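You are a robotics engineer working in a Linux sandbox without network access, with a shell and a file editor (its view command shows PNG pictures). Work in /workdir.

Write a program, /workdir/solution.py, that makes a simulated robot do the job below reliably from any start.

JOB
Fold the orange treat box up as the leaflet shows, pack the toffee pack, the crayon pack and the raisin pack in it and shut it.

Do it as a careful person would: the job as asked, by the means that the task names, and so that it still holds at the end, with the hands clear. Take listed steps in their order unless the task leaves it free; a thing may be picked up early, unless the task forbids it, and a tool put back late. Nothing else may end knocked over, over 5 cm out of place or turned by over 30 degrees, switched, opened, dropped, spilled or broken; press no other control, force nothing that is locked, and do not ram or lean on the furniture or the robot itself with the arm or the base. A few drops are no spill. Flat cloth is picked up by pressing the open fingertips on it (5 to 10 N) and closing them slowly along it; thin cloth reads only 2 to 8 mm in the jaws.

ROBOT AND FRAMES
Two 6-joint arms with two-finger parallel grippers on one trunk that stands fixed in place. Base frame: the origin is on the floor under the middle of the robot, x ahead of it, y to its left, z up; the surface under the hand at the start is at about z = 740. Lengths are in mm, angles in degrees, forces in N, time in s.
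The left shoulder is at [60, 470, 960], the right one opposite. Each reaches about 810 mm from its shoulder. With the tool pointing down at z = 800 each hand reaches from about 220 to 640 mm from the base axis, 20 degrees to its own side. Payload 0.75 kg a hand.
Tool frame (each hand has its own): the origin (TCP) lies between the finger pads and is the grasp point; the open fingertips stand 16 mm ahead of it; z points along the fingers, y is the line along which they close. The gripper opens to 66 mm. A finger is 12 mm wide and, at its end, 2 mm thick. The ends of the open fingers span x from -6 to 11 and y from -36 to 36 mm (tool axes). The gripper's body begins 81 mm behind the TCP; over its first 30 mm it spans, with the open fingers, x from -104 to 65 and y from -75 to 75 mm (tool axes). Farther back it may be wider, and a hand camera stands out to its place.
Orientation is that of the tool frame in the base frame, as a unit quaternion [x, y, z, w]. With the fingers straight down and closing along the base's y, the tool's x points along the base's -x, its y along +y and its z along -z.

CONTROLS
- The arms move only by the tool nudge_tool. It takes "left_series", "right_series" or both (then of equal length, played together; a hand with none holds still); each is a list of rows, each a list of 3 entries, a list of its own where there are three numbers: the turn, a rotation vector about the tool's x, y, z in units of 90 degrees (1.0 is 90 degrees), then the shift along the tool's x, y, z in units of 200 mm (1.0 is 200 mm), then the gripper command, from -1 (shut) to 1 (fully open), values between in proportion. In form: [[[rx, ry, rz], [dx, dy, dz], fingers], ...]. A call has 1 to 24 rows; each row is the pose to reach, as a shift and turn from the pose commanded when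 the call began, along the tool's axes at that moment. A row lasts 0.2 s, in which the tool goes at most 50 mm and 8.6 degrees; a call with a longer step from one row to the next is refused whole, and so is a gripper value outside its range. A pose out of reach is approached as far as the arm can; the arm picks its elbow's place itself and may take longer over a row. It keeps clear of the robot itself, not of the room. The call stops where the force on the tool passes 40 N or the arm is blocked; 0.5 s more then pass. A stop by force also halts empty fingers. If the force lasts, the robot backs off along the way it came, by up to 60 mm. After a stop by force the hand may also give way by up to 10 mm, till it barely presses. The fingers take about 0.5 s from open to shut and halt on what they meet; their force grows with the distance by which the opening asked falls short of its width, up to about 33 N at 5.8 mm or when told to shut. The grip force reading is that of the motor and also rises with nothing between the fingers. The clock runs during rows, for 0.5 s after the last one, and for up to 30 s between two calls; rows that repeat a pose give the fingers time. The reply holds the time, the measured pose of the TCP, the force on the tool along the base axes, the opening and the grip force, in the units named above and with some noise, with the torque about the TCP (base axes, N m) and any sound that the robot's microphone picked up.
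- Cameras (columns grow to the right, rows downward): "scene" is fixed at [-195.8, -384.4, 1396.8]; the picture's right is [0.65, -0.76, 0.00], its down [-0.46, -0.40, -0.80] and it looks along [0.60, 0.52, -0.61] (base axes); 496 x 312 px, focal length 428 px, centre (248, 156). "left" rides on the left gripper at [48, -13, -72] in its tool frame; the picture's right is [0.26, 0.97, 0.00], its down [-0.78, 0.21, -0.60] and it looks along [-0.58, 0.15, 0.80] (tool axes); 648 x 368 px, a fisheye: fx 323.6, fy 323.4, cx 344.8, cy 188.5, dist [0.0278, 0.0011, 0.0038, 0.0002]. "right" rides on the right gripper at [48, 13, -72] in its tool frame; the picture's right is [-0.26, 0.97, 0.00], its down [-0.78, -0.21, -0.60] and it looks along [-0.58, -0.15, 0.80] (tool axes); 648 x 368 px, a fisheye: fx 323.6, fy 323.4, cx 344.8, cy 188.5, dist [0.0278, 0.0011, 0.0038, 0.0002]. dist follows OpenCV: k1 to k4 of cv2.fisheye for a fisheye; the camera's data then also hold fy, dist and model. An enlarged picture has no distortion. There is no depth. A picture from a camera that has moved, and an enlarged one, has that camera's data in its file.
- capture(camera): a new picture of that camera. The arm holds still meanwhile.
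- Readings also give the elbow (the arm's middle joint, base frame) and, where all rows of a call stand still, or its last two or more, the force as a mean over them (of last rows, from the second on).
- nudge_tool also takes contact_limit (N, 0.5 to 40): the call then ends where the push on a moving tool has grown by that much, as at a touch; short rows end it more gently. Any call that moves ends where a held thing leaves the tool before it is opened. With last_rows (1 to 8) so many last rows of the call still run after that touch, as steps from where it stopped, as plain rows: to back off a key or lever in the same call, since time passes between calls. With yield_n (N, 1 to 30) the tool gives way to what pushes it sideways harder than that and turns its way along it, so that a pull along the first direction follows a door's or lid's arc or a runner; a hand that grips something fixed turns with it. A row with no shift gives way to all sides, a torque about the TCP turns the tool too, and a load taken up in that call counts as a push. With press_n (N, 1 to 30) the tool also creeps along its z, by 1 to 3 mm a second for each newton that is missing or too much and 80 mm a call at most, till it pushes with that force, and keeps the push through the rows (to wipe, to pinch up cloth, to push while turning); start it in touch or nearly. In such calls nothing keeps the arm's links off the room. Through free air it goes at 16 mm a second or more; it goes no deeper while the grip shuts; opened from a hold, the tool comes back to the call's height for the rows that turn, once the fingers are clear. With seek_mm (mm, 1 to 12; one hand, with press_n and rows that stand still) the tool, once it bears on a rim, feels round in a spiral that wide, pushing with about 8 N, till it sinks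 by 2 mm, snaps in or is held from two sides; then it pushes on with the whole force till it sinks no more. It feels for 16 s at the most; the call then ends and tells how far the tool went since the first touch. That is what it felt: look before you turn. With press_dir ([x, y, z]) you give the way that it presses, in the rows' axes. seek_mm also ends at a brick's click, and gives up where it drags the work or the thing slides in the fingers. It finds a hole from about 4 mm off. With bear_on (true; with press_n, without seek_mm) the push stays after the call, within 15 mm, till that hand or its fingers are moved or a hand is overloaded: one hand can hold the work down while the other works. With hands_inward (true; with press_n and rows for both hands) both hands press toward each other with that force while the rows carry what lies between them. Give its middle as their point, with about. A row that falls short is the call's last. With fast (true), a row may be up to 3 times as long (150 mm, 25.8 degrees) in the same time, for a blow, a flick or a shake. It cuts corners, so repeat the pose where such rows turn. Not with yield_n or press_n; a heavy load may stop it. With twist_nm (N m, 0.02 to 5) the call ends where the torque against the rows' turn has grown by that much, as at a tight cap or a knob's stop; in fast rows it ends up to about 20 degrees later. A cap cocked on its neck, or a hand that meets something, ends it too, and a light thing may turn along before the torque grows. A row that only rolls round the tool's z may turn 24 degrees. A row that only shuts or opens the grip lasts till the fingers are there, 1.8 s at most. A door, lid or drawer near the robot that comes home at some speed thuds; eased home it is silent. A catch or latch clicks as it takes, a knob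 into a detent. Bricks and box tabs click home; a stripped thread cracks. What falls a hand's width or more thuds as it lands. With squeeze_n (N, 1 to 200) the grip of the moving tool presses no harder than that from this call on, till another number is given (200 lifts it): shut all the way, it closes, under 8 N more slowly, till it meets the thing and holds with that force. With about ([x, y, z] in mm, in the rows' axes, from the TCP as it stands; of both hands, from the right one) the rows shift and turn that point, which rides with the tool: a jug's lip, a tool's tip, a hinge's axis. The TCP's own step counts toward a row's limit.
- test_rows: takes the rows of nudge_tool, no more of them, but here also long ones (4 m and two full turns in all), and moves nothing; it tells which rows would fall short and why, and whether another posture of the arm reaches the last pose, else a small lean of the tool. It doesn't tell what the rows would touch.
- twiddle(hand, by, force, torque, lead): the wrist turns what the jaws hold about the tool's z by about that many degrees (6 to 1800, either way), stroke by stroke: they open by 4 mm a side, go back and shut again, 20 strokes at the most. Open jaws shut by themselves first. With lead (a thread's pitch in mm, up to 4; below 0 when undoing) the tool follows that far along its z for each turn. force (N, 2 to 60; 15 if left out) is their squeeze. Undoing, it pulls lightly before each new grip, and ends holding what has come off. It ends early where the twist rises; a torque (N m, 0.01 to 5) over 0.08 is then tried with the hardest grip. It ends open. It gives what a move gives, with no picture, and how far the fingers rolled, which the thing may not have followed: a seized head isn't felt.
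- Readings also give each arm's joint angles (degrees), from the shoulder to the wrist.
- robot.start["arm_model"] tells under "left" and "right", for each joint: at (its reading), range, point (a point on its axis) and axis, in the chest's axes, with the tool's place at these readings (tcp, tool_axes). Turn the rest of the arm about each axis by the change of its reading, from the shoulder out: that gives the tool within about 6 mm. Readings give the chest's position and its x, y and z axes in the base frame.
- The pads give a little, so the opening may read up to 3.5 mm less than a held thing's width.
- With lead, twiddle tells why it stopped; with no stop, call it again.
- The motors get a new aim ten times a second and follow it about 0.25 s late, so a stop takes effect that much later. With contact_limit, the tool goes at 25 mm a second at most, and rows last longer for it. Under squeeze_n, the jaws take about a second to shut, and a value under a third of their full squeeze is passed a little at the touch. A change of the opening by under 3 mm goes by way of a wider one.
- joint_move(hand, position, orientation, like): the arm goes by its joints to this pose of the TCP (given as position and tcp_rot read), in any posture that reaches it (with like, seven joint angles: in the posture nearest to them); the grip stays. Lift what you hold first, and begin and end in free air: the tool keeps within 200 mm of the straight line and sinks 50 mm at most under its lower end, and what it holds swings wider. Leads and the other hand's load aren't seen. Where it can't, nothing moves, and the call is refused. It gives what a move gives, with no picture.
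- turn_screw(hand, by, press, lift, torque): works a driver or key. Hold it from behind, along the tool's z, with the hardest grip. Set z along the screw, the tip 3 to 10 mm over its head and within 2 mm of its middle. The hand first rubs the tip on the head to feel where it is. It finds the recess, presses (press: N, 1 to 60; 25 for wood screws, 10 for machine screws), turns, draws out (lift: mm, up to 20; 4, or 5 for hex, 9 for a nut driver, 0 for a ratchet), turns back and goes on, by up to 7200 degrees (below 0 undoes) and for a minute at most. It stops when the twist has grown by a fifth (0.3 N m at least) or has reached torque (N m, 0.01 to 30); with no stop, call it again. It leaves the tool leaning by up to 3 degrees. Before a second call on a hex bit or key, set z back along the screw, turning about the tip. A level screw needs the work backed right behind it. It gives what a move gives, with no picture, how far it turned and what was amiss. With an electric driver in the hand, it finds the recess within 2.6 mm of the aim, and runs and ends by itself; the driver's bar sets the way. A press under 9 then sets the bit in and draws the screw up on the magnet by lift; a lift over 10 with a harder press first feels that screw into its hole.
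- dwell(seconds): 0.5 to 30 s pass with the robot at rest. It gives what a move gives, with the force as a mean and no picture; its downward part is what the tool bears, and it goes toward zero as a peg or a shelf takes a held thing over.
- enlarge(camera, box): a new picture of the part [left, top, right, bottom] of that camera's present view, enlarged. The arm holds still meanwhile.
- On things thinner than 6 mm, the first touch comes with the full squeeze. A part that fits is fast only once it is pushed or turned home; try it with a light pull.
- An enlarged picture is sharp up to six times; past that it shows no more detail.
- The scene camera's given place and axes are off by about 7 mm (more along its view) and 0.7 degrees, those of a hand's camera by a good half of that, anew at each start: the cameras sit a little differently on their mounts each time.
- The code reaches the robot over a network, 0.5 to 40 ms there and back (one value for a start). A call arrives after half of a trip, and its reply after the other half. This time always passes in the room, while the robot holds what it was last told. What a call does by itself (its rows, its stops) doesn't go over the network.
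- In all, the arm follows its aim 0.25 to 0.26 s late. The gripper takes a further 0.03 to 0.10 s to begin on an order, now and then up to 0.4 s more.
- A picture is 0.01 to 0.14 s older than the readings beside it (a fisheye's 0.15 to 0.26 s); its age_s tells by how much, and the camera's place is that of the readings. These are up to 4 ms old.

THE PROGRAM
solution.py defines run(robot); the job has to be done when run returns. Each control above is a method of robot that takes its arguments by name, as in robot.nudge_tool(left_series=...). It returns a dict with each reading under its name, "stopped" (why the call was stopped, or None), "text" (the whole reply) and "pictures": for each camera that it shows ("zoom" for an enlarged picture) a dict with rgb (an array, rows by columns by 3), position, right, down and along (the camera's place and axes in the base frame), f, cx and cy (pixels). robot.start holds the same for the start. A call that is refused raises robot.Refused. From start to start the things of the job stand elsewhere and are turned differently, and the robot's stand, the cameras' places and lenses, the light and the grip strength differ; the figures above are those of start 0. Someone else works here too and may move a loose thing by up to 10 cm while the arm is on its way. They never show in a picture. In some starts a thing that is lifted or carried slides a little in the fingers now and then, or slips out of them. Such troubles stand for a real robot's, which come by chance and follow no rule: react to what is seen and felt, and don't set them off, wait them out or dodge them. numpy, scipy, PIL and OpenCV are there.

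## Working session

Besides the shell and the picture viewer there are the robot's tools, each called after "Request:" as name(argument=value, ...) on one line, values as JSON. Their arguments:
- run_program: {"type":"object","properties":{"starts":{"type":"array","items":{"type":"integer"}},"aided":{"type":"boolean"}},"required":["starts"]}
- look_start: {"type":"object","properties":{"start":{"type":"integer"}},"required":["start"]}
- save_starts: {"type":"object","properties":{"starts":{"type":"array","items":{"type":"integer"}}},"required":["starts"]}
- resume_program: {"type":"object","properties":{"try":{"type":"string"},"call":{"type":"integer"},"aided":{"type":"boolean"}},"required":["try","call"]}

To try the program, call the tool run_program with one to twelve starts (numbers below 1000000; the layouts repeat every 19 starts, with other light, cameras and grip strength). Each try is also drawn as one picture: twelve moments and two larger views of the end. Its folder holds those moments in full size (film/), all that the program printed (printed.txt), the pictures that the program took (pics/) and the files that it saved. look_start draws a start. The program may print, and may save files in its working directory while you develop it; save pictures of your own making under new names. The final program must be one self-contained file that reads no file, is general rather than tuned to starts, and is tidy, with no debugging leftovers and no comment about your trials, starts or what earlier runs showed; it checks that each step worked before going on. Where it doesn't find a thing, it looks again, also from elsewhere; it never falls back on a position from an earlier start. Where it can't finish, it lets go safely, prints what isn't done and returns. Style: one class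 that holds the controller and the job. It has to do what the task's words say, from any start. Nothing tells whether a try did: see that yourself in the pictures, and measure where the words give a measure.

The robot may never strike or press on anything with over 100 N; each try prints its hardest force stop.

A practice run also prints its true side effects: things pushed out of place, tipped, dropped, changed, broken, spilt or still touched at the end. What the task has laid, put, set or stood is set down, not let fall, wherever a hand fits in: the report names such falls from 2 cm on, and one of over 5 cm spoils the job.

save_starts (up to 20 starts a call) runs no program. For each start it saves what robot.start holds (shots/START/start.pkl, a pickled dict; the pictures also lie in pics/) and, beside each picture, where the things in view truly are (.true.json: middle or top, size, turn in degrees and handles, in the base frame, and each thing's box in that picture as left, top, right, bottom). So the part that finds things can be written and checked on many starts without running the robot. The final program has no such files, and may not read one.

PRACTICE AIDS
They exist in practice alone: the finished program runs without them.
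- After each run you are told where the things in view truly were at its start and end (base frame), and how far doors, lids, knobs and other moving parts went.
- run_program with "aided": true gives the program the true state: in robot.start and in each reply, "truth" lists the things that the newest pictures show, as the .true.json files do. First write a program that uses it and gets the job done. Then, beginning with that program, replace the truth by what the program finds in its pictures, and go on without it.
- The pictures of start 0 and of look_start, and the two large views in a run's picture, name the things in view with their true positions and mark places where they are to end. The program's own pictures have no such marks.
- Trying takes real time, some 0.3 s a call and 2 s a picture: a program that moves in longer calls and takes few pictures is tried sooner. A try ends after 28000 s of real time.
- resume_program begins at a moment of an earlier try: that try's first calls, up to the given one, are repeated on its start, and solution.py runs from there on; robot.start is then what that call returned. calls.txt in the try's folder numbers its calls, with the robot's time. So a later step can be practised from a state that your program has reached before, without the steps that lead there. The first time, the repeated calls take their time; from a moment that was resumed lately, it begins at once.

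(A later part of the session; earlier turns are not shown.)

```bash
cd /workdir && cat src/d_poses.py src/m_ctrl.py
```

```text
# Where the hands wait, and where on the table the box stands for each part of the job, within both arms' reach.
PARKED = {"left": np.array([340.0, 310.0, 950.0]), "right": np.array([340.0, -230.0, 950.0])}
FOLDING_SPOT, PACKING_SPOT, RIGHT_WING_SPOT, CLOSING_SPOT = (362, 112), (360, 55), (368, -25), (382, 75)
# Poses (fingertips, facing, lean, toward) from which each hand's camera is calibrated on the flat blank.
SURVEY = {
    "left": [((370, 191, 898), 164, 43, 12), ((391, 151, 855), -55, 50, -73), ((303, 253, 893), -41, 46, -126),
             ((300, 150, 900), 0, 0, 0), ((490, 246, 855), 47, 42, -151), ((359, 80, 835), 24, 49, 46),
             ((504, 226, 863), 155, 38, -62)],
    "right": [((292, 36, 876), -37, 30, -9), ((323, 107, 909), -36, 38, 87), ((300, -20, 880), 20, 20, 40),
              ((348, -45, 867), 88, 43, 1), ((340, -32, 845), 103, 34, -53), ((334, -118, 857), 62, 50, 114),
              ((493, -56, 864), 108, 48, 111)]}
# Poses from which the right hand looks for the packs.
SEARCH = [((285, -95, 950), 0, 20, 180), ((270, 0, 930), -8, 28, 160), ((390, -60, 950), 0, 10, 160),
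          ((290, -170, 940), 0, 24, 180), ((300, 40, 910), -10, 25, 130)]
# Poses in the box's frame from which a hand looks at the box.
LOOKS = {
    "left": {"top": ((-60, 60, 150), 0, 0, 0), "ears": ((-60, 120, 140), 0, 0, 0), "side": ((15, 130, 190), -90, 12, -90),
             "front": ((-70, 40, 190), 0, 10, 0)},
    "right": {"top": ((-60, -70, 150), 0, 15, 45), "side": ((15, -130, 190), 90, 15, 90),
              "front": ((-70, -20, 190), 0, 15, 20)}}
WATCH = (0, 170, 190), attitude(-90, 20, -90), FULL
EAR_ATTITUDES = {("left", "back"): (175, 44, -63), ("left", "front"): (167, 41, -116),
                 ("right", "back"): (-21, 28, 32), ("right", "front"): (-38, 24, 94)}
# How far the fingers lean forward on a pack that goes into the tray, and on one that is only put aside.
PACKING_LEAN, LEANS = 28, (28, 18, 8, 0, -10)
# The y along which a pack is carried past the lid and the cabinet, and how high above the table.
LANE, CARRY = -148.0, 30.0
TRIES = 4


def sin_cos(degrees):
    return np.sin(np.radians(degrees)), np.cos(np.radians(degrees))


def swung(out, normal, degrees):
    """The way out from a crease and the inward normal of a flap that is folded up from a panel."""
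    sin, cos = sin_cos(degrees)
    return out * cos + normal * sin, normal * cos - out * sin


def stand_off(normal, frame):
    """How far the middle of the shut fingertips stays from the middle of a card that they touch."""
    return CARD / 2 + 5.5 * abs(normal @ frame[:, 0]) + 2 * abs(normal @ frame[:, 1])


def pinch_pose(x, y, z, tilt, span, width):
    """One fingertip on a wall beside its left ear, the other farther out and raised by the tilt."""
    return np.array([x, y, z]) + turn(X, tilt) @ Y * span / 2, attitude(0, tilt, 90), width


def crank_pose(end, angle):
    """The fingers on the left ear of the back (end 1) or front wall (end -1), rolled along with the wall."""
    out, normal = swung(end * X, UP, angle)
    lean = np.interp(angle, (0, 60, 120, 170), (45, 38, 38, 45))
    fingers = attitude(0, lean, np.interp(angle, (60, 140), (-90, -90 if end > 0 else -104)))[:, 2]
    along, closing = swung(Y, normal, np.degrees(np.arctan(fingers @ normal / (fingers @ Y))))
    frame = np.c_[np.cross(closing, fingers), closing, fingers]
    frame = frame * (-1, -1, 1) if frame[:, 0] @ out < 0 else frame
    return np.array([end * 51.5, 80, CARD / 2]) + 25 * out + 29 * along + 12 * fingers, frame


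def ear_point(end, side, wall, angle, frame, gap=0.0):
    """The shut fingertips behind an ear that is folded by this angle."""
    out, normal = swung(end * X, UP, wall)
    along, inward = swung(side * Y, normal, angle)
    point = np.array([end * 51.5, side * 80, CARD / 2]) + 11 * out + 33 * along - inward * (stand_off(inward, frame) + gap)
    return np.maximum(point, (-np.inf, -np.inf, 16))


def lift_pose(side, y, z, width=50.0):
    """The outer fingertip at this place across a side flap, its pad leaning under the flap's end."""
    frame = turn(X, -side * 18) @ attitude(0)
    return np.array([0, side * y, z]) - side * frame[:, 1] * width / 2, frame, width


def flap_end_pose(side, angle, past, below):
    """The outer finger against the end of a side flap that is raised by this angle."""
    sin, cos = sin_cos(angle)
    return lift_pose(side, 83.2 + 106 * cos - past, CARD / 2 + 106 * sin - below)


def roll_pose(side, y, z, width):
    """The inner fingertip at this place across a side flap, the other one outside it."""
    frame = turn(X, -side * 10) @ attitude(0, 30, 0)
    return np.array([0, side * y, z + 2.6]) + side * frame[:, 1] * width / 2, frame, width


def lid_axes(slope, back):
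    """The lid's crease, the way out along it and its inward normal, with the lid this far forward of upright."""
    return np.array([51.5, 0, CARD / 2]) + 49 * swung(X, UP, back)[0], *swung(UP, -X, slope)


def wing_pose(side, angle, slope, back):
    """The fingers on a lid wing from above, rolled along with it."""
    crease, out, normal = lid_axes(slope, back)
    along = swung(side * Y, normal, angle)[0]
    fingers, across = swung(-out, -along, np.interp(angle, (0, 50, 110, 150), (15, 15, 28, 25)))
    return crease + side * 72 * Y + 62 * out + 29 * along, np.c_[-across, np.cross(across, fingers), fingers]


def tuck_pose(angle, slope, back, slant=8.0):
    """The fingers on the tuck flap from its left end, rolled along with it."""
    crease, out, normal = lid_axes(slope, back)
    along = swung(out, normal, angle)[0]
    fingers, across = swung(-Y, -along, slant)
    return crease + 100 * out + 55 * Y + 22 * along, np.c_[-across, np.cross(across, fingers), fingers]


def tuck_touch(slope, angle, back, gap=0.0):
    """The shut fingertips on the outside of the tuck flap."""
    frame = attitude(90, np.interp(slope + angle, (80, 100), (24, 36)), 0)
    crease, out, normal = lid_axes(slope, back)
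    along, inward = swung(out, normal, angle)
    return crease - 15 * Y + 100 * out + 22 * along - inward * (stand_off(inward, frame) + gap), frame, 0.0


def tuck_straddle(slope, angle, shift, width=None, reach=27.0):
    """The lower fingertip on the outside of the tuck flap; without a width, the upper one is on the lid."""
    lean = np.clip(np.interp(slope + angle, (100, 160), (36, 48)) + max(slope - 58, 0) / 4, 30, 52)
    closing = swung(X, UP, lean)[0]
    crease, out, normal = lid_axes(slope, 92)
    along, inward = swung(out, normal, angle)
    point = 100 * out + reach * along - inward * CARD / 2
    width = -(point @ normal + CARD / 2) / (closing @ normal) if width is None else width
    return crease + (shift, -12, 0) + point + closing * width / 2, attitude(90, lean, 0), width


def lid_touch(slope, shift, gap):
    """The shut fingertips on the outside of the lid."""
    frame = attitude(0, 8, -90)
    crease, out, normal = lid_axes(slope, 84)
    return crease + (shift, 38, 0) + 52 * out - normal * (stand_off(normal, frame) + gap), frame, 0.0


class BoxPacker:
    """Drives both arms and does the job."""

    def __init__(self, robot):
        self.robot = robot
        self.reply = robot.start
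        self.arms = {hand: make_arm(robot.start, hand) for hand in HANDS}
        self.options, self.clicks, self.edge = {}, 0, -220.0
        self.origin, self.axes, self.angles = np.array([360.0, 125.0, TABLE]), np.eye(3), dict.fromkeys(HINGES, 0.0)
        self.packs, self.packed, self.carried, self.holding, self.view = {}, {}, None, {}, None

    # ------------------------------------------------------------------ arms

    def pose(self, hand, aimed=False):
        """Where the middle of the fingertips is (or is aimed), and the tool axes, in the base frame."""
        arm = self.arms[hand]
        place, frame = forward(arm, (arm.goal if aimed else arm.read) + arm.offset)[:2]
        return place + frame @ TIP, frame

    def joints_for(self, hand, tip, frame, near=None):
        """Joint readings that put the fingertips at a pose, or None where it is out of reach."""
        arm = self.arms[hand]
        q = inverse(arm, tip - frame @ TIP, frame, (arm.goal if near is None else near) + arm.offset)
        if q is None or np.any(q - arm.offset < JOINT_LOW) or np.any(q - arm.offset > JOINT_HIGH):
            return None
        return q - arm.offset

    def take_reply(self, reply):
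        self.reply = reply
        self.clicks += bool(re.search(r"heard:.*click", reply["text"]))
        for hand, arm in self.arms.items():
            angles = np.radians(reply[hand + "_joint angles"])[JOINTS]
            frame = Rotation.from_quat(reply[hand + "_tcp_rot"]).as_matrix()
            q = inverse(arm, np.array(reply[hand + "_position"]), frame, angles)
            arm.read = angles if q is None else q

    def send(self, tracks):
        """Plays, for each hand, an equally long list of (joint command, opening)."""
        count = len(next(iter(tracks.values())))
        before = {hand: self.arms[hand].sent for hand in tracks}
        rows = []
        for k in range(count):
            parts = 1
            for hand, track in tracks.items():
                a, b = (forward(self.arms[hand], q) for q in (before[hand], track[k][0]))
                size = max(np.linalg.norm(a[0] - b[0]) / 46, np.linalg.norm(rotvec(a[1].T @ b[1])) / 0.14)
                parts = max(parts, int(np.ceil(size)))
            for part in range(1, parts + 1):
                rows.append({hand: (before[hand] + (track[k][0] - before[hand]) * part / parts, track[k][1])
                             for hand, track in tracks.items()})
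            before = {hand: track[k][0] for hand, track in tracks.items()}
        for first in range(0, len(rows), 24):
            batch, series = rows[first:first + 24], {}
            for hand in tracks:
                arm = self.arms[hand]
                p0, r0 = forward(arm, arm.sent)[:2]
                series[hand + "_series"] = [
                    [(rotvec(r0.T @ r) / (np.pi / 2)).tolist(), (r0.T @ (p - p0) / 200).tolist(), 2 * width / FULL - 1]
                    for (p, r, _, _), width in ((forward(arm, row[hand][0]), row[hand][1]) for row in batch)]
            try:
                self.take_reply(self.robot.nudge_tool(**series, **self.options))
            except self.robot.Refused as refusal:
                for hand in tracks:
                    self.arms[hand].goal = self.arms[hand].read.copy()
                raise Setback("a move was refused: %s" % refusal)
            self.options = {}
            stopped = self.reply["stopped"] or ("out of reach" if "out of reach" in self.reply["text"] else "")
            for hand, arm in self.arms.items():
                if hand in tracks:
                    arm.sent, arm.width = batch[-1][hand]
                if stopped and (hand in tracks or hand + " hand" in stopped):
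                    arm.sent = arm.read.copy()
            if "left the tool" in stopped:
                done = first + int(re.search(r"row (\d+)", stopped).group(1)) - 1
                return self.send({hand: [row[hand] for row in rows[done:]] for hand in tracks})
            if stopped:
                for hand in tracks:
                    self.arms[hand].goal = self.arms[hand].read.copy()
                raise Setback("a move was cut short: " + stopped)

    def follow(self, paths, hold=0, free=True):
        """Follows lists of (joint readings, opening), leading each joint by what friction holds it back."""
        count = max(len(path) for path in paths.values()) + hold
        tracks, runs = {}, {}
        for hand, path in paths.items():
            arm = self.arms[hand]
            at, command, run, track = arm.read.copy(), arm.sent - arm.lead, np.zeros(6), []
            for k in range(count):
                q, width = path[min(k, len(path) - 1)]
                step = q - at
                moves = np.abs(step) > np.radians(0.03)
                command = np.where(moves, q - np.where(step > 0, arm.lag[1], arm.lag[0]), command)
                run = np.where(moves, np.where(run * step > 0, run + step, step), run)
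                at = np.where(moves, q, at)
                arm.lead = arm.extra + (deflection(arm, q, arm.push) if arm.push.any() else 0)
                track.append((command + arm.lead, width))
            arm.goal, tracks[hand], runs[hand] = path[-1][0], track, run
        self.send(tracks)
        if free and hold:
            for hand, run in runs.items():
                arm = self.arms[hand]
                miss = arm.read - arm.sent - np.where(run > 0, arm.lag[1], arm.lag[0])
                astray = (np.abs(run) > np.radians(1.0)) & (np.abs(miss) > 2.5 * LAG_SPREAD)
                arm.sent = arm.sent + miss * astray
                for j in np.flatnonzero((np.abs(run) > np.radians(0.1)) & ~astray):
                    arm.lag[int(run[j] > 0), j] += 0.6 * miss[j]
                arm.lag = np.clip(arm.lag, JOINT_LAG - LAG_SPREAD, JOINT_LAG + LAG_SPREAD)

    def plan(self, hand, poses, step=8.0):
        """Joint path along straight lines through poses (tip, frame, opening) of the base frame."""
        arm = self.arms[hand]
        tip, frame = self.pose(hand, aimed=True)
        q, width, path = arm.goal, arm.width, []
        for to_tip, to_frame, to_width in poses:
            to_width = width if to_width is None else to_width
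            twist = rotvec(frame.T @ to_frame)
            parts = int(max(1, np.ceil(np.linalg.norm(to_tip - tip) / step),
                            np.ceil(np.degrees(np.linalg.norm(twist)) / min(7.0, step / 2))))
            for t in np.arange(1, parts + 1) / parts:
                q = self.joints_for(hand, tip + (to_tip - tip) * t, frame @ rot(twist * t), q)
                if q is None:
                    raise Setback("the %s hand cannot reach %s" % (hand, np.round(to_tip)))
                path.append((q, width + (to_width - width) * t))
            tip, frame, width = to_tip, to_frame, to_width
        return path

    def settle(self, hands, within=0.8, tries=3):
        """Corrects hands in free air until their fingertips are where they are aimed."""
        for _ in range(tries):
            late = [hand for hand in hands
                    if np.linalg.norm(self.pose(hand)[0] - self.pose(hand, aimed=True)[0]) > within]
            if not late:
                return
            self.follow({hand: [(self.arms[hand].goal, self.arms[hand].width)] for hand in late}, hold=1)

    def insist(self, hands, tries=2):
        """Leans harder on what holds the hands back from where they are aimed."""
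        for _ in range(tries):
            for hand in hands:
                arm = self.arms[hand]
                arm.extra = np.clip(arm.extra + (arm.goal - arm.read) * SOFT_JOINTS, -0.14, 0.14)
            self.follow({hand: [(self.arms[hand].goal, self.arms[hand].width)] for hand in hands}, hold=1, free=False)

    def posture(self, hand, tip, frame):
        """Joint readings for a pose with the wrist not flipped, or None."""
        arm = self.arms[hand]
        for roll, twist in ((0, 0), (1.4, 0), (-1.4, 0), (0, 2), (0, -2), (1.4, 2), (1.4, -2), (-1.4, 2), (-1.4, -2)):
            q = inverse(arm, tip - frame @ TIP, frame, np.array([arm.rest[0], 0.6, 1.6, roll, 1.0, twist]))
            if q is not None:
                q = (q - arm.offset + np.pi) % (2 * np.pi) - np.pi
                if q[4] > 0 and np.all(q > JOINT_LOW) and np.all(q < JOINT_HIGH):
                    return q
        return None

    def clear_way(self, hand, goal, width, margin):
        """Joint readings to pass through, up to the goal, that keep clear of the box, the room and the other arm."""
        arm, other = self.arms[hand], self.arms[OTHER[hand]]
        other, box = arm_shape(other, other.goal, other.width), self.to_base(box_points(self.angles))

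        def clearance(q):
            shape = arm_shape(arm, q, width)
            return min(arm_gap(shape, other) - 4, room_left(shape, self.edge) - 8, gap_to_hand(shape, box) - margin,
                       shape.points[:, 2].min() - TABLE - 15 - margin)

        def lifted(q):
            place, frame = forward(arm, q + arm.offset)[:2]
            return [self.joints_for(hand, place + frame @ TIP + np.array(shift) * (1, SIDE[hand], 1), frame, q)
                    for shift in ((0, 0, 60), (0, 70, 40), (0, 80, 120))]

        @lru_cache(maxsize=None)
        def leg(first, last):
            count = 3 + int(np.abs(stops[last] - stops[first]).max() / 0.12)
            return min(clearance(q) for q in np.linspace(stops[first], stops[last], count))

        stops = [arm.goal, goal, self.posture(hand, PARKED[hand], attitude(0))] + lifted(arm.goal) + lifted(goal)
        ways = [(0, *out, *hub, *back, 1) for out in ((), (3,), (4,), (5,)) for hub in ((), (2,))
                for back in ((), (6,), (7,), (8,))]
        ways = [list(zip(way, way[1:])) for way in ways if all(stops[k] is not None for k in way)]
        ways.sort(key=lambda way: sum(np.abs(stops[a] - stops[b]).max() + 0.1 for a, b in way))
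        enough = min(16.0, clearance(arm.goal) - 2, clearance(goal) - 2)
        chosen = next((way for way in ways if all(leg(*pair) >= enough for pair in way)), None)
        chosen = chosen or max(ways, key=lambda way: min(leg(*pair) for pair in way))
        return [stops[last] for _, last in chosen]

    def travel(self, hand, tip, frame, width=None, hold=0, margin=0.0):
        """Goes by the joints, through free air, to a pose of the base frame."""
        arm = self.arms[hand]
        goal = self.posture(hand, np.asarray(tip, float), frame)
        if goal is None:
            raise Setback("the %s hand cannot reach %s" % (hand, np.round(tip)))
        width = arm.width if width is None else width
        if np.abs(goal - arm.goal).max() < 0.02 and width == arm.width:
            return
        path, at = [], arm.goal
        for stop in self.clear_way(hand, goal, max(width, self.reply[hand + "_grip_width"]), margin):
            path += [(q, width) for q in np.linspace(at, stop, 2 + int(np.abs(stop - at).max() / 0.13))[1:]]
            at = stop
        self.follow({hand: path}, hold=hold)

    def approach(self, hand, point, frame, width=None, **options):
        """Travels to a pose of the box's frame."""
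        self.travel(hand, self.to_base(point), self.axes @ frame, width, **options)

    def park(self, hand):
        self.travel(hand, PARKED[hand], attitude(0), FULL)

    def press(self, hand, force):
        """Bears down on what the fingertips touch, without sliding, until the hand is moved again."""
        arm = self.arms[hand]
        lead = deflection(arm, arm.read, -force * UP)
        slack = (arm.lag[0] - arm.lag[1]) / 2
        command = arm.read - arm.lag.mean(0) + lead + np.clip(lead, -slack, slack)
        arm.goal = arm.read.copy()
        self.send({hand: [(arm.sent + (command - arm.sent) * t, arm.width) for t in (0.5, 1.0)]})

    def bear(self, hand, force):
        """Has a hand bear down with this force on top of its next moves."""
        self.arms[hand].push = -force * UP

    def relax(self, hand):
        """Has a hand push on nothing from its next move on."""
        self.arms[hand].push, self.arms[hand].extra = np.zeros(3), np.zeros(6)

    def squeeze(self, force):
        """Limits the grip of the hand that moves next."""
        self.options = {"squeeze_n": force}

    def wait(self, seconds):
        self.take_reply(self.robot.dwell(seconds=seconds))

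    def to_base(self, points):
        return self.origin + np.asarray(points, float) @ self.axes.T

    def to_box(self, point):
        return (np.asarray(point, float) - self.origin) @ self.axes

    def go(self, step=8.0, hold=0, free=False, exact=False, **routes):
        """Moves hands together through waypoints (point, frame, opening) given in the box's frame."""
        paths = {}
        for hand, route in routes.items():
            frame, poses = self.pose(hand, aimed=True)[1], []
            for point, *more in route:
                frame = self.axes @ more[0] if more and more[0] is not None else frame
                poses.append((self.to_base(point), frame, more[1] if len(more) > 1 else None))
            paths[hand] = self.plan(hand, poses, step)
        self.follow(paths, hold=max(hold, int(exact)), free=free or exact)
        if exact:
            self.settle(list(routes))

    def move(self, hand, *route, **options):
        self.go(**options, **{hand: route})

    def tip(self, hand):
        """Where a hand's fingertips are, in the box's frame."""
        return self.to_box(self.pose(hand)[0])
```

```bash
cd /workdir && cat src/n_look.py; sed -n 1,330p src/p_job.py
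```

```text
    # ------------------------------------------------------------------ looking

    def snap(self, hand):
        """A picture from a hand's camera, placed by the arm's calibration."""
        arm = self.arms[hand]
        picture = self.robot.capture(camera=hand)["pictures"][hand]
        return make_view(picture, *camera_pose(arm, arm.read + arm.offset, arm.mount))

    def box_pose(self):
        return np.r_[self.origin[:2], np.degrees(np.arctan2(self.axes[1, 0], self.axes[0, 0]))]

    def put_box(self, x, y, degrees=0.0, z=TABLE):
        self.origin, self.axes = np.array([x, y, z], float), turn(UP, degrees)

    def calibrate(self):
        """Finds the flat blank, and from pictures of it how far the arms and cameras are from where they read."""
        sightings, mounts, blank = [], {}, self.box_pose()
        for hand in HANDS:
            self.park(OTHER[hand])
            views = []
            for tip, *angles in SURVEY[hand]:
                self.travel(hand, tip, attitude(*angles), FULL, hold=2, margin=25.0)
                views.append(self.snap(hand))
                fit = locate_camera(views[-1], blank)
                for degrees in (-25, 25):
                    if fit.share < 0.8:
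                        fit = max(fit, locate_camera(views[-1], blank + (0, 0, degrees)), key=lambda fit: fit.share * fit.good)
                if fit.share >= 0.8 and fit.good >= 60:
                    sightings.append((hand, self.arms[hand].read.copy(), fit))
                    blank = (blank + fit.blank) / 2 if len(sightings) > 1 else fit.blank
            mounts[hand] = locate_mount(self.arms[hand], views)
            if sum(seen == hand for seen, _, _ in sightings) < 4 or mounts[hand].good < 100:
                raise Setback("the %s hand's camera does not see enough of the flat box" % hand)
        blank, errors, misses = calibrate_arms(self.arms, sightings, mounts, blank)
        self.put_box(*blank)
        if np.sort(misses)[-2] > 5 or misses.max() > 12:
            raise Setback("the pictures of the flat box do not agree")
        for hand, arm in self.arms.items():
            arm.offset, arm.mount = np.radians(errors[hand][:6]), errors[hand][6:]

    def fit_box(self, views, loose):
        """Fits the box's pose and folds to pictures; the loose folds may be far from what is expected."""
        def model(values):
            return placed(box_faces(dict(zip(HINGES, values[4:]))), *values[:4])

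        def draw(values):
            faces = model(values)
            return [pixel_loops(view, faces) for view in views]

        guess = np.r_[self.box_pose(), TABLE, [self.angles[name] for name in HINGES]]
        spread = np.r_[20.0, 20.0, 10.0, 1.0, [25.0 if name in loose else 3.0 for name in HINGES]]
        evidences = [card_evidence(view) for view in views]
        fit = fit_outline(evidences, draw, guess, spread, guess, (16, 10, 6, 4, 3))
        if fit.share < 0.95:
            firm = fit_outline(evidences, draw, guess, np.r_[spread[:4], np.full(len(HINGES), 2.0)], guess, (16, 8, 4, 3))
            fit = max(fit, firm, key=lambda fit: fit.good * fit.share)
        if fit.share < 0.93:
            free = np.eye(len(guess))[spread > 5]
            rough = climb(list(zip(views, evidences)), lambda change: model(guess + change @ free), np.zeros(len(free)),
                          free @ spread * 2, (0.8, 0.4, 0.2, 0.08))
            start = guess + rough @ free
            second = fit_outline(evidences, draw, np.r_[start[:3], guess[3:]], spread, start, (10, 6, 4, 3))
            fit = max(fit, second, key=lambda fit: fit.good * fit.share)
        return fit

    def look(self, hand, pose=None, expect=None):
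        """Looks at the box, from elsewhere too if need be, and updates its pose and folds."""
        self.angles.update(expect or {})
        loose = set(expect or ())
        for name in [pose] + [name for name in LOOKS[hand] if name != pose]:
            if name:
                point, *angles = LOOKS[hand][name]
                self.approach(hand, point, attitude(*angles), FULL, hold=2)
            self.view = self.snap(hand)
            fit = self.fit_box([self.view], loose)
            if fit.share > 0.7 and fit.good > 60:
                self.put_box(*fit.values[:4])
                self.angles = dict(zip(HINGES, fit.values[4:]))
                return
            loose = set(HINGES)
        raise Setback("the box is not to be made out")

    def find_packs(self, names):
        """Looks over the table until all these packs are found."""
        missing = set(names)
        for tip, *angles in SEARCH:
            self.travel("right", tip, attitude(*angles), FULL, hold=2)
            view = self.snap("right")
            if tip == SEARCH[0][0]:
                self.edge = min(table_edge(view) or self.edge, -215.0)
            for name in sorted(missing):
                fit = locate_pack(view, name)
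                if fit and fit.share > 0.6 and fit.good > 70:
                    self.packs[name] = fit
                    missing.remove(name)
            if not missing:
                return
        raise Setback("the %s pack is not to be seen" % " and the ".join(sorted(missing)))

    # ------------------------------------------------------------------ holding and moving the box

    def hold_flap(self, hand):
        """Presses the shut fingertips on the hand's own side flap while that lies flat."""
        frame = attitude(167, 41, -104) if hand == "left" else attitude(0, 40, 90)
        y = 112 if hand == "left" else -118
        self.approach(hand, (0, y, 70), frame, 0.0)
        self.move(hand, ((0, y, 11),), step=30, exact=True)
        self.move(hand, ((0, y, 4),), step=3, hold=1)
        self.press(hand, 15)
        self.holding[hand] = (0.0, [(0, 0, 6), (0, 0, 60)])

    def hold_front(self, hand, force=8):
        """Grips the front wall and bears down on it."""
        side = SIDE[hand]
        point, frame = np.array([-55, side * 22, 34]), turn(Y, -6) @ attitude(side * 90, 42, -side * 90)
        self.approach(hand, point + (-9, side * 50, 75), frame, 30.0)
        self.move(hand, (point + (-4, side * 20, 35),), step=20, exact=True)
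        self.move(hand, (point,), step=10)
        self.holding[hand] = (26.0, [(-5, side * 20, 32), (-22, side * 100, 70)])
        self.grip(hand)
        self.bear(hand, force)
        self.move(hand, (point,))

    def grip(self, hand, force=200):
        """Shuts the fingers where they are aimed."""
        self.squeeze(force)
        self.follow({hand: [(self.arms[hand].goal, 0.0)]}, hold=3, free=False)

    def let_go(self, hand):
        """Ends a hand's hold on the box and draws it away."""
        if hand not in self.holding:
            return
        width, shifts = self.holding.pop(hand)
        point = self.tip(hand)
        self.bear(hand, 0)
        if width:
            self.move(hand, (point,))
            self.squeeze(200)
            self.move(hand, (point, None, width), step=20, hold=2)
        self.move(hand, *[(point + shift,) for shift in shifts], step=15)

    def slide(self, hand, spot):
        """Slides the box to a spot by the wall that the hand grips."""
        tip, frame = self.pose(hand, aimed=True)
        pose, force = (self.to_box(tip), self.axes.T @ frame), -self.arms[hand].push[2]
        self.bear(hand, 0)
        self.put_box(*spot, z=self.origin[2])
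        self.move(hand, pose, hold=1)
        self.bear(hand, force)
        self.move(hand, pose)

    def stands_at(self, spot, within, degrees):
        pose = self.box_pose()
        return np.linalg.norm(pose[:2] - spot) < within and abs(pose[2]) < degrees

    def drag_to(self, spot, within, degrees):
        """Drags and turns the flat box to a spot with two fingertips on its left flap."""
        point, frame = 163 * Y, attitude(-90, 15, 90)
        for _ in range(7):
            if self.stands_at(spot, within, degrees):
                return
            self.let_go("right")
            self.park("right")
            self.approach("left", point + 70 * UP, frame, FULL)
            self.move("left", (point + 14 * UP,), (point + 10 * UP,), step=30)
            self.move("left", (point + 5 * UP,), step=3, hold=1)
            self.bear("left", 10)
            self.move("left", (point + 4 * UP,), step=3)
            touch, before = np.r_[self.tip("left")[:2], 4], self.box_pose()
            start = self.to_base(touch)
            self.put_box(*spot, z=self.origin[2])
            end = touch + np.clip((self.to_base(touch) - start) / 3, -10, 10)
            self.move("left", (end, turn(UP, -before[2] / 10) @ frame), step=6, hold=1)
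            self.insist(["left"])
            self.relax("left")
            self.move("left", (self.tip("left") + 4 * UP,), (self.tip("left") + 60 * UP,), step=10)
            self.look("left", "top")
        raise Setback("the box does not follow the fingers")

    def bring(self, spot, within=15, degrees=6):
        """Slides the box to a spot by its front wall, unless it stands there."""
        for _ in range(2):
            if not self.stands_at(spot, within, degrees):
                for hand in HANDS:
                    self.let_go(hand)
                self.park("right")
                self.hold_front("left")
                self.slide("left", spot)
                self.let_go("left")
                self.look("left", "side", {"front": self.angles["front"]})

    # ------------------------------------------------------------------ walls and ears

    def lay_out(self):
        """Moves the packs out of the way and the flat box to where both hands can fold it."""
        self.park("left")
        self.find_packs(PACKS)
        awkward = [name for name, pack in self.packs.items() if not self.lies_well(pack, [])]
        for _ in range(2 * len(PACKS)):
            if awkward:
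                name = self.easiest(awkward)
                self.put_aside(name)
                awkward = [other for other in awkward if other != name]
        self.park("right")
        self.look("left", "top")
        self.drag_to(FOLDING_SPOT, 7, 3)

    def tip_up_ear(self, x):
        """Raises a flat ear a little by pinching its edge, so that a finger can get under it."""
        self.approach("left", *pinch_pose(x, 75, 60, -2.6, 60, 60))
        self.move("left", pinch_pose(x, 75, 10, -2.6, 60, 60), step=30, exact=True)
        self.move("left", pinch_pose(x, 75, 3.5, -2.6, 60, 60), step=3)
        self.move("left", pinch_pose(x, 62, 3.5, -2.6, 60, 60), step=3, hold=1)
        y = self.tip("left")[1] - 30
        self.bear("left", 12)
        self.move("left", pinch_pose(x, y, 3.5, -2.6, 60, 60), step=3)
        self.squeeze(8)
        self.move("left", pinch_pose(x, y, 3.5, -2.6, 58, 40), step=6, hold=1)
        self.move("left", *[pinch_pose(x, y, 3.5 + t / 25, t, 58.5 - t * t / 420, 36) for t in np.linspace(0, 38, 10)], step=12)
        self.bear("left", 0)
        self.move("left", pinch_pose(x, y, 9, 38, 55, 36), pinch_pose(x, y, 12, 38, FULL, FULL), step=6, hold=1)
        self.move("left", pinch_pose(x, y, 60, 23, FULL, FULL), step=20)

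    def crank_wall(self, wall):
        """Takes a wall by its ear and folds it right over, so that it springs back to about upright."""
        end = ENDS[wall]
        point, frame = crank_pose(end, 0)
        edge = np.clip(CARD / 2 + 48 * sin_cos(self.angles["left %s ear" % wall])[0], 13, 30)
        self.approach("left", (point[0], 132, 65), frame, 20.0)
        self.move("left", ((point[0], 140, edge),), step=20, exact=True)
        self.move("left", ((point[0], point[1] + 19, (edge + 16) / 2),), (point + (0, 2, 4),), step=4, hold=1)
        self.move("left", (point + 2 * UP,))
        self.holding["left"] = (30.0, [(0, 4, 10), (12 * (end > 0), 22, 70), (18 * (end > 0), 28, 110)])
        self.grip("left")
        self.move("left", *[crank_pose(end, angle) for angle in range(10, 171, 5)], step=14, hold=1)
        self.wait(10)
        self.move("left", *[crank_pose(end, angle) for angle in range(140, 79, -10)], step=14, hold=1)
        self.let_go("left")

    def raise_walls(self):
        """Stands up the back wall and the front wall."""
        flat = [wall for wall in ENDS if self.angles[wall] < 30]
        if len(flat) == len(ENDS):
            self.drag_to(FOLDING_SPOT, 12, 4)
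        self.hold_flap("right")
        self.look("left", "ears")
        for attempt in range(5):
            low = [wall for wall in flat if self.angles["left %s ear" % wall] < 12]
            if not low:
                break
            if attempt == 4:
                raise Setback("an ear does not come up")
            for wall in low:
                self.tip_up_ear(70 * ENDS[wall])
            self.look("left", "ears", {"left %s ear" % wall: 20 for wall in low})
        for wall in flat:
            self.crank_wall(wall)
            self.look("left", "side", {wall: 78, "left %s ear" % wall: 5})
            if self.angles[wall] < 60:
                raise Setback("the %s wall does not stand" % wall)

    def fold_ear(self, hand, wall):
        """Sweeps an ear right round, so that it springs back to about square."""
        side, end = SIDE[hand], ENDS[wall]
        frame = attitude(*EAR_ATTITUDES[hand, wall])

        def at(angle, gap=0.0):
            return ear_point(end, side, self.angles[wall], angle, frame, gap)

        start = at(0, 26)
        self.approach(hand, (start[0], side * 160, 60), frame, 0.0)
        self.move(hand, ((start[0], side * 145, 20),), step=30, exact=True)
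        self.move(hand, (start,), step=15)
        self.move(hand, *[(at(angle),) for angle in range(0, 161, 10)], hold=2)
        self.move(hand, *[(at(angle),) for angle in range(140, 59, -20)], step=12)
        self.move(hand, (at(60) + (0, side * 25, 50),), (at(60) + (0, side * 30, 100),), step=20)

    def fold_ears(self):
        """Folds in the four ears, each pair while the other hand holds the box down."""
        self.bring(FOLDING_SPOT, 18, 6)
        for hand in HANDS:
            walls = [wall for wall in ("front", "back") if self.angles["%s %s ear" % (hand, wall)] < 55]
            if not walls:
                continue
            if OTHER[hand] not in self.holding:
                self.let_go(hand)
                self.park(hand)
                self.hold_flap(OTHER[hand])
                self.look(hand, "side")
            for wall in walls:
                self.fold_ear(hand, wall)
            self.look(hand, "side", {"back": 76, **{"%s %s ear" % (hand, wall): 82 for wall in walls}})
            if any(self.angles["%s %s ear" % (hand, wall)] < 55 for wall in walls):
                raise Setback("a %s ear still stands out" % hand)

    def push_up_back(self):
        """Pushes the back wall, which the ears have drawn outward, upright again by the lid's wing."""
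        self.approach("right", (125, -150, 100), attitude(0, 38, 85), 0.0)
        self.move("right", ((125, -88, 90),), step=25)
        self.move("right", ((54, -88, 95),), step=10, hold=2)
        self.move("right", ((100, -100, 95),), ((100, -150, 120),), step=20)

    def raise_side(self, hand):
        """Lifts a side flap off the table by its end, takes it lower down and creases it over the ears."""
        side = SIDE[hand]
        self.approach(hand, *lift_pose(side, 200, 50))
        self.move(hand, lift_pose(side, 200, 8), step=20, exact=True)
        self.move(hand, lift_pose(side, 200, 1), step=3, hold=1)
        self.move(hand, lift_pose(side, 181, 1), step=3, hold=1)
        self.move(hand, *[flap_end_pose(side, a, 9 + a / 4, min(7, 0.7 * a)) for a in range(3, 31, 3)], step=12, hold=1)
        self.move(hand, lift_pose(side, 203, 45), lift_pose(side, 200, 5), step=12, hold=1)
        self.move(hand, lift_pose(side, 178, 5), step=4, hold=1)
        self.move(hand, *[flap_end_pose(side, a, np.interp(a, (12, 40, 90), (11, 14, 3)), np.interp(a, (40, 90), (14, 21)))
                          for a in range(12, 91, 3)], step=12, hold=1)
        self.move(hand, lift_pose(side, 70, 76), lift_pose(side, 58, 64), lift_pose(side, 53, 52), hold=1)
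        self.move(hand, *[lift_pose(side, y, z) for y, z in ((56, 70), (75, 92), (110, 114), (150, 125))], step=12)

    def roll_side(self, hand):
        """Rolls a raised side flap over the ears and squeezes it down till its tab clicks; the grip stays."""
        side, clicks = SIDE[hand], self.clicks
        self.approach(hand, *roll_pose(side, 165, 110, 46))
        self.move(hand, roll_pose(side, 165, 54, 46), step=20, exact=True)
        self.move(hand, *[roll_pose(side, y, z, 46) for y, z in ((135, 56), (110, 68), (88, 73), (72, 71))], hold=1)
        self.move(hand, roll_pose(side, 62, 60, 46), roll_pose(side, 58, 50, 46), step=6, hold=1)
        self.move(hand, roll_pose(side, 58, 36, 42), step=6, hold=1)
        if hand == "left":
            self.let_go("right")
        self.move(hand, roll_pose(side, 59, 26, 36), step=6, hold=1)
        self.move(hand, roll_pose(side, 60, 11, 30), step=6, hold=1)
        self.holding[hand] = (30.0, [(0, side * 3, 40), (0, side * 60, 90)])
        for _ in range(3):
            self.squeeze(200)
            self.move(hand, (roll_pose(side, 75, 11, 10)[0], None, 0.0), step=20, hold=5)
            self.squeeze(20)
            self.bear(hand, 15)
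            self.move(hand, (roll_pose(side, 75, 5, 10)[0],), step=3, hold=3)
            if self.clicks > clicks:
                break
            self.bear(hand, 0)
            self.move(hand, (roll_pose(side, 75, 14, 10)[0], None, 22.0), hold=2)
        else:
            raise Setback("the %s wall's tab does not click" % hand)
        self.squeeze(200)
        self.move(hand, (roll_pose(side, 75, 15, 10)[0],), step=3, hold=2)
        self.angles.update({hand + " outer": 89, hand + " top": 84, hand + " inner": 96})

    def fold_side(self, hand):
        """Folds one double side wall while the other hand holds the box."""
        outer = hand + " outer"
        for _ in range(3):
            if self.angles[outer] > 22:
                return self.roll_side(hand)
            self.raise_side(hand)
            self.look(hand, "side", {outer: 42, hand + " top": 30, hand + " inner": 15})
        raise Setback("the %s side flap does not come up" % hand)

    def fold_sides(self):
        """Folds up both double side walls and slides the tray to where it is packed."""
        if self.angles["right inner"] < 80:
            self.bring(FOLDING_SPOT, 25, 9)
            if self.angles["back"] < 83:
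                if "left" not in self.holding:
                    self.hold_flap("left")
                    self.look("right", "side")
                self.push_up_back()
            self.park("right")
            self.let_go("left")
            self.hold_front("left", 15)
            self.look("right", "side", {"back": 85, "front": 84})
            self.fold_side("right")
        if self.angles["left inner"] < 80:
            self.let_go("left")
            self.look("left", "ears")
            self.fold_side("left")
            self.slide("left", PACKING_SPOT)
            self.let_go("left")
        self.look("left", "side", {"back": 84, "front": 84})
        if min(self.angles[hand + " outer"] for hand in HANDS) < 78:
            raise Setback("a side wall has sprung open")

    # ------------------------------------------------------------------ packs

    def beside(self, name):
        """The other packs that lie on the table."""
        return [pack for key, pack in self.packs.items() if key != name]

    def grip_frame(self, pack, others, leans, box, margin=4.0):
        """Tool axes, and their lean, in which the right hand can take a pack across its width."""
        others = np.concatenate([[(0, 0, 0)]] + [pack_points(other) for other in others])
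        box = np.concatenate([[(0, 0, 0)], box[box[:, 2] > TABLE + 12]])

        def fits(rise, frame):
            q = self.posture("right", pack.place + rise * UP, frame)
            if q is None or q[4] < 0.15:
                return False
            shape = arm_shape(self.arms["right"], q, pack.size[1] + 18)
            return (room_left(shape, self.edge) > 8 + margin / 4 and gap_to_hand(shape, box) > margin
                    and gap_to_hand(shape, others) > 2 + margin / 8)

        for tilt, lean in product((0, 7, 14, 20), leans):
            for yaw in (pack.yaw, pack.yaw - np.copysign(180, pack.yaw))[:1 + (abs(pack.yaw) > 60)]:
                frame = turn(heading(yaw), -tilt) @ attitude(yaw, lean, yaw)
                if fits(0, frame) and fits(CARRY + 10, frame):
                    return frame, lean
        return None, None

    def lies_well(self, pack, others, margin=8.0):
        """Whether a pack is clear of the folding and can be taken from there once the tray stands."""
        rim = pack_points(pack)
        x, y = np.abs(rim[:, 0] - FOLDING_SPOT[0]), FOLDING_SPOT[1] - rim[:, 1]
        if self.angles["right inner"] < 80:
            swept = np.concatenate([placed([box_points({})], *pose)[0]
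                                    for pose in np.linspace(self.box_pose(), (*FOLDING_SPOT, 0), 4)])
            if np.any((x < 40 + margin / 2) & (y < 232 + margin / 2) | (x < 100 + margin / 2) & (y < 180 + margin / 2)):
                return False
            if cdist(rim[:, :2], swept[:, :2]).min() < 4 + margin:
                return False
        tray = placed([box_points(TRAY)], *PACKING_SPOT, 0)[0]
        return pack.place[1] < -70 and self.grip_frame(pack, others, [PACKING_LEAN], tray, margin)[1] is not None

    def easiest(self, names):
        """One of these packs that can be taken now, else a pack that is in the way of that."""
        box = self.to_base(box_points(self.angles))
        for name in sorted(self.packs, key=lambda name: (name not in names, self.packs[name].place[1])):
            if self.grip_frame(self.packs[name], self.beside(name), LEANS, box)[1] is not None:
                return name
        raise Setback("the %s pack is out of the hand's reach" % names[0])
```

```bash
cd /workdir && sed -n 331,660p src/p_job.py; cat src/z_run.py
```

```text
    def take_pack(self, name, leans):
        """Looks at a pack from above, grips it and lifts it a little; returns the tool's lean."""
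        for _ in range(4):
            expected = self.packs[name].place
            tips = [np.maximum(np.r_[expected[:2], 0] - (55 + back, back / 2, 0), (250, -165, TABLE + 135))
                    for back in range(0, 200, 20)]
            tip = next((tip for tip in tips if self.posture("right", tip, attitude(0)) is not None), tips[-1])
            self.travel("right", tip, attitude(0), FULL, hold=2)
            pack = locate_pack(self.snap("right"), name)
            if not pack or pack.share < 0.6 or pack.good < 60:
                self.find_packs([name])
                continue
            self.packs[name] = pack
            if np.linalg.norm(pack.place - expected) < 25:
                break
        else:
            raise Setback("the %s pack is not where it was seen" % name)
        frame, lean = self.grip_frame(pack, self.beside(name), leans, self.to_base(box_points(self.angles)))
        if frame is None:
            raise Setback("the %s pack is out of the hand's reach" % name)
        point = self.to_box(pack.place)
        self.travel("right", pack.place + (CARRY + 10) * UP, frame, pack.size[1] + 18)
        self.move("right", (point + 22 * UP,), step=20, exact=True)
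        self.move("right", (point,), step=6, hold=1)
        self.grip("right", 15)
        self.carried = name
        self.check_load()
        self.move("right", (point + CARRY * UP,), step=10)
        return lean

    def carry(self, point, frame):
        """Carries a pack low, along the free lane, to above a point of the base frame."""
        here = self.pose("right", aimed=True)[0]
        way = [(here[0], LANE), (point[0], LANE)] if abs(here[0] - point[0]) > 40 and max(here[0], point[0]) > 420 else []
        poses = [(np.array([x, y, here[2]]), frame, None) for x, y in way + [point[:2]]]
        self.follow({"right": self.plan("right", poses, 20.0)}, hold=1)
        self.check_load()

    def check_load(self):
        name = self.carried
        if not -5 < self.reply["right_grip_width"] - self.packs[name].size[1] < 8:
            self.carried = None
            raise Setback("the %s pack is not in the fingers" % name)

    def release_pack(self, point, *away):
        """Lowers the carried pack to a point, opens the fingers a little and draws them back."""
        self.check_load()
        self.move("right", (point,), step=6, hold=1)
        self.check_load()
        self.squeeze(200)
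        self.move("right", (point, None, self.packs[self.carried].size[1] + 5), step=20, hold=2)
        self.carried = None
        self.move("right", *away, step=15)

    def put_aside(self, name):
        """Sets a pack down on a free spot near the table's right edge."""
        pack = self.packs[name]
        others = [pack_points(other) for other in self.beside(name)]
        others = np.concatenate(others + [self.to_base(box_points(self.angles))])[:, :2]
        for spot in ((x, y) for y in (-176, -150, -120) for x in range(300, 561, 10)):
            laid = SimpleNamespace(size=pack.size, yaw=0.0, values=np.r_[spot, 0.0], place=np.r_[spot, pack.place[2]])
            if (spot[0] < 440 or spot[1] > LANE - 5) and cdist(pack_points(laid)[:, :2], others).min() > 16:
                if self.lies_well(laid, self.beside(name), 16.0):
                    break
        else:
            raise Setback("there is no free spot for the %s pack" % name)
        lean = self.take_pack(name, LEANS)
        self.carry(laid.place, attitude(0, lean, 0))
        self.settle(["right"])
        point = self.to_box(laid.place)
        self.release_pack(point, (point + 45 * UP,))
        self.packs[name] = laid

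    def free_place(self, width):
        """Where across the tray's floor a pack of this width goes: the first in the middle, the others beside it."""
        spans = [(y - PACKS[name].size[0] / 2, y + PACKS[name].size[0] / 2) for name, y in self.packed.items()] or [(0, 0)]
        low, high = min(span[0] for span in spans), max(span[1] for span in spans)
        if not self.packed:
            return 0.0
        return min(high + 9, 66 - width) + width / 2 if high <= -low + 12 else max(low - 9, width - 66) - width / 2

    def put_in(self, name):
        """Carries a pack to the tray, over its wall, and lays it in its place."""
        self.take_pack(name, [PACKING_LEAN])
        size, level = self.packs[name].size, attitude(0, PACKING_LEAN, 0)
        self.carry(self.to_base((-15, -170, 0)), self.axes @ level)
        self.look_again()
        across = self.free_place(size[1])
        tilt = 15 * np.sign(across)
        frame = turn(X, tilt) @ level
        point = np.array([4, across, CARD + size[2] / 2 + size[1] / 2 * abs(sin_cos(tilt)[0])])
        above = point - 55 * frame[:, 2] + 12 * X
        self.move("right", ((-15, -135, 72 + size[2] / 2), level), ((-15, across / 2, 72 + size[2] / 2),), (above, frame),
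                  step=18, exact=True)
        self.release_pack(point, (above,), ((-20, across / 3, 105), level))
        self.packed[name] = across
        del self.packs[name]

    def look_again(self):
        """Checks with the waiting left hand's camera that the box is still where it was."""
        before = self.box_pose(), self.origin[2]
        self.look("left")
        if np.abs(self.box_pose() - before[0]).max() < 4:
            self.put_box(*before[0], before[1])

    def count_packs(self):
        """Looks into the tray and notes where across it the packs lie."""
        self.look("right", "front")
        self.packed = {}
        for name in PACKS:
            fit = locate_pack(self.view, name, TABLE + CARD)
            if fit and np.all(np.abs(self.to_box(fit.place)[:2]) < (35, 62)):
                self.packed[name] = self.to_box(fit.place)[1]
                self.packs.pop(name, None)

    def fill(self):
        """Lays the three packs side by side in the tray."""
        self.bring(PACKING_SPOT)
        self.approach("left", *WATCH)
        self.count_packs()
        missing = [name for name in PACKS if name not in self.packed]
        if missing:
            self.find_packs(missing)
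        while missing:
            ready = [name for name in missing if self.lies_well(self.packs[name], self.beside(name), 6.0)]
            name = ready[0] if ready else self.easiest(missing)
            if not ready:
                self.put_aside(name)
            self.put_in(name)
            missing.remove(name)
        self.count_packs()
        if len(self.packed) < len(PACKS):
            raise Setback("not all packs lie in the box")

    # ------------------------------------------------------------------ lid

    def lid_state(self):
        """How far the lid is forward of upright, and the back wall's fold."""
        return self.angles["back"] + self.angles["lid"] - 90, self.angles["back"]

    def fold_wing(self, hand):
        """Rolls a lid wing far over, so that it springs back to about square."""
        side, name = SIDE[hand], hand + " wing"
        for _ in range(3):
            if self.angles[name] > 79:
                return
            poses = {angle: wing_pose(side, angle, *self.lid_state()) for angle in range(-30, 151)}
            first = int(np.clip(self.angles[name], -30, 90))
            point, frame = poses[first]
            self.approach(hand, point - 70 * frame[:, 2] + (0, side * 10, 10), frame, 30.0)
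            self.move(hand, (point - 45 * frame[:, 2],), step=20, exact=True)
            self.move(hand, (point,), hold=1)
            self.holding[hand] = (26.0, [-50 * poses[96][1][:, 2] + (0, side * 10, 0)])
            self.grip(hand)
            self.move(hand, *[poses[angle] for angle in range(150, first, -5)[::-1]], step=14, hold=2)
            self.wait(4)
            self.move(hand, *[poses[angle] for angle in (140, 130, 120, 110, 96)], step=14)
            self.let_go(hand)
            self.look(hand, "front", {name: 84, "lid": self.angles["lid"]})
        if self.angles[name] <= 76:
            raise Setback("the %s does not stay folded" % name)

    def fold_wings(self):
        """Folds both lid wings, each while the other hand holds the front wall."""
        if self.angles["right wing"] <= 76:
            self.park("right")
            self.look("left", "side")
            self.hold_front("left")
            self.slide("left", RIGHT_WING_SPOT)
            self.look("right", "front", {"lid": self.angles["lid"]})
            self.fold_wing("right")
            self.park("right")
            self.slide("left", CLOSING_SPOT)
            self.let_go("left")
            self.look("left", "side")
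        self.bring(CLOSING_SPOT)
        if self.angles["left wing"] <= 76:
            self.park("left")
            self.hold_front("right")
            self.look("left", "side", {"lid": self.angles["lid"]})
            self.fold_wing("left")

    def fold_tuck(self):
        """Creases the tuck flap and swings the lid down by it, so that the lid stays leaning over the tray."""
        if self.angles["tuck"] > 30 and self.lid_state()[0] > 15:
            return
        self.bring(CLOSING_SPOT)
        if "right" not in self.holding:
            self.park("left")
            self.hold_front("right")
        self.look("left", "side", {"lid": self.angles["lid"], "tuck": self.angles["tuck"]})
        slope, back = self.lid_state()
        first = self.angles["tuck"]
        poses = [tuck_pose(angle, slope, back, np.interp(angle, (0, 60, 100), (26, 14, 8))) for angle in np.linspace(first, 100, 20)]
        point, frame = poses[0]
        self.approach("left", point - 60 * frame[:, 2] + 20 * UP, frame, 30.0)
        self.move("left", (point - 45 * frame[:, 2],), step=20, exact=True)
        self.move("left", (point,), hold=1)
        self.holding["left"] = (30.0, [(0, 40, 5), (0, 60, 80)])
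        self.grip("left")
        self.move("left", *poses[1:], step=14, hold=3)
        self.move("left", tuck_pose(85, slope, back), tuck_pose(72, slope + 2, back), step=10)
        self.let_go("right")
        self.bear("left", 3)
        self.move("left", *[tuck_pose(np.interp(s, (0, 60), (72, 50)), s, back) for s in np.linspace(slope + 6, 60, 16)], hold=1)
        self.bear("left", 0)
        self.move("left", *[tuck_pose(50, s, back) for s in (56, 50, 44)], hold=1)
        point, frame = tuck_pose(48, 42, back)
        up = frame[:, 1] * np.sign(frame[2, 1])
        self.move("left", (point + 5 * up, frame, 14.0), (point + 12 * up, frame, 30.0), hold=2)
        self.move("left", (point + 12 * up + 38 * Y,), (point + (0, 60, 80),), step=12)
        del self.holding["left"]
        self.look("left", "side", {"back": 90, "lid": 30, "tuck": 48})
        if self.angles["tuck"] <= 30 or self.lid_state()[0] <= 15:
            raise Setback("the lid does not stay down")

    def back_up(self):
        """Stands the left fingers on the table behind the box, so that it cannot slide away."""
        self.approach("left", (85, 100, 90), attitude(0, 2, 180), 60.0)
        self.move("left", ((85, 0, 75),), ((82, 0, 60),), ((80, 0, 12),), step=20, exact=True)
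        self.move("left", ((70, 0, 9),), step=4, hold=1)
        self.move("left", ((70, 0, 1),), step=3, hold=1)
        self.press("left", 10)
        self.holding["left"] = (0.0, [(5, 0, 6), (12, 0, 70)])

    def tuck_in(self):
        """Folds the tuck flap under with one fingertip and leads it in behind the front wall with the other on the lid."""
        def push(*poses, step=4):
            self.move("right", *poses, step=step, hold=1)
            self.insist(["right"], 1)

        shift = 6.0
        self.move("right", *[tuck_straddle(55, 55, 0, width, 24) for width in (10, 29, 48)], hold=2)
        for slope, angle in ((55, 70), (56, 86), (57, 101), (58, 106)):
            push(tuck_straddle(slope, angle, shift, 48.0))
        push(tuck_straddle(58, 106, shift, 38.0), tuck_straddle(58, 106, shift), step=2)
        for slope in (64, 70, 75):
            push(tuck_straddle(slope, 106, shift))
        for _ in range(4):
            if self.pose("right")[0][2] - self.pose("right", aimed=True)[0][2] < 6:
                break
            shift += 2
            push(tuck_straddle(75, 106, shift))
        self.arms["right"].extra *= 0.5
        self.move("right", tuck_straddle(75, 100, shift - 2, 29.0), step=3)
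        self.arms["right"].extra *= 0
        self.move("right", tuck_straddle(75, 100, shift - 5, 29.0), step=3, hold=1)

    def shut(self):
        """Tucks the flap in and presses the lid home."""
        self.bring(CLOSING_SPOT)
        (slope, back), angle = self.lid_state(), self.angles["tuck"]
        point, frame, _ = tuck_touch(slope, angle, back, 14)
        self.approach("right", point + (0, -70, 15), frame, 0.0)
        self.move("right", (point,), step=15, exact=True)
        self.move("right", *[tuck_touch(s, angle + 4, back) for s in np.linspace(slope, 55, 6)], step=5, hold=1)
        self.holding["right"] = (0.0, [(-10, 0, 10), (-50, -60, 60)])
        self.look("left", "side", {"lid": 142 - back})
        self.back_up()
        self.tuck_in()
        self.let_go("left")
        self.move("left", ((60, 38, 95), *lid_touch(74, 6, 12)[1:]), lid_touch(74, 6, 12), step=15, exact=True)
        self.move("left", lid_touch(77, 6, -1), step=4, hold=1)
        self.let_go("right")
        self.move("left", lid_touch(84, 6, -1), lid_touch(92, 6, -2), step=4, hold=1)
        self.press("left", 12)
        self.wait(5)
        self.move("left", lid_touch(90, 6, 6), lid_touch(90, 6, 70), step=10)
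        self.angles.update(lid=90, tuck=90)
        self.park("right")
        self.wait(8)
        self.look("left", "side", {"back": 90, "lid": 88, "tuck": 90})
        if self.lid_state()[0] < 84:
            raise Setback("the lid has sprung open")

    # ------------------------------------------------------------------ the job

    def stand_clear(self):
        """Sets down or lets go of whatever the hands hold and draws them back."""
        for hand, arm in self.arms.items():
            self.bear(hand, 0)
            arm.extra = np.zeros(6)
        for hand in HANDS[::-1]:
            try:
                if hand == "right" and self.carried:
                    name = self.carried
                    point = self.to_box(self.packs[name].place)
                    self.move(hand, (np.r_[point[:2], max(self.tip(hand)[2], point[2])],), step=15)
                    self.release_pack(point, (point + 45 * UP,))
                if hand not in self.holding and self.tip(hand)[2] < 100:
                    self.holding[hand] = (0.0, [(0, SIDE[hand] * 3, 15), (0, SIDE[hand] * 20, 110 - self.tip(hand)[2])])
                self.let_go(hand)
                self.park(hand)
            except Setback as setback:
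                print("While drawing back:", setback)
        self.squeeze(200)

    def steps(self):
        return [("finding the flat box", self.calibrate), ("laying it out", self.lay_out),
                ("raising the front and back walls", self.raise_walls), ("folding in the ears", self.fold_ears),
                ("folding the side walls", self.fold_sides), ("packing", self.fill), ("folding the wings", self.fold_wings),
                ("folding the tuck flap", self.fold_tuck), ("shutting the lid", self.shut)]

    def attempt(self, what, step):
        """Does a step, trying again after a setback; tells whether it worked."""
        for count in range(TRIES):
            try:
                if count and step != self.calibrate:
                    self.look("left", "side", dict(self.angles))
                step()
                return True
            except Setback as setback:
                print("Setback while %s: %s." % (what, setback))
                self.stand_clear()
        return False

    def do_job(self):
        steps = self.steps()
        while steps and self.attempt(*steps[0]):
            steps.pop(0)
        self.stand_clear()
        print("Not done: %s." % ", ".join(what for what, _ in steps) if steps else "The box is folded, packed and shut.")


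def run(robot):
    BoxPacker(robot).do_job()
```

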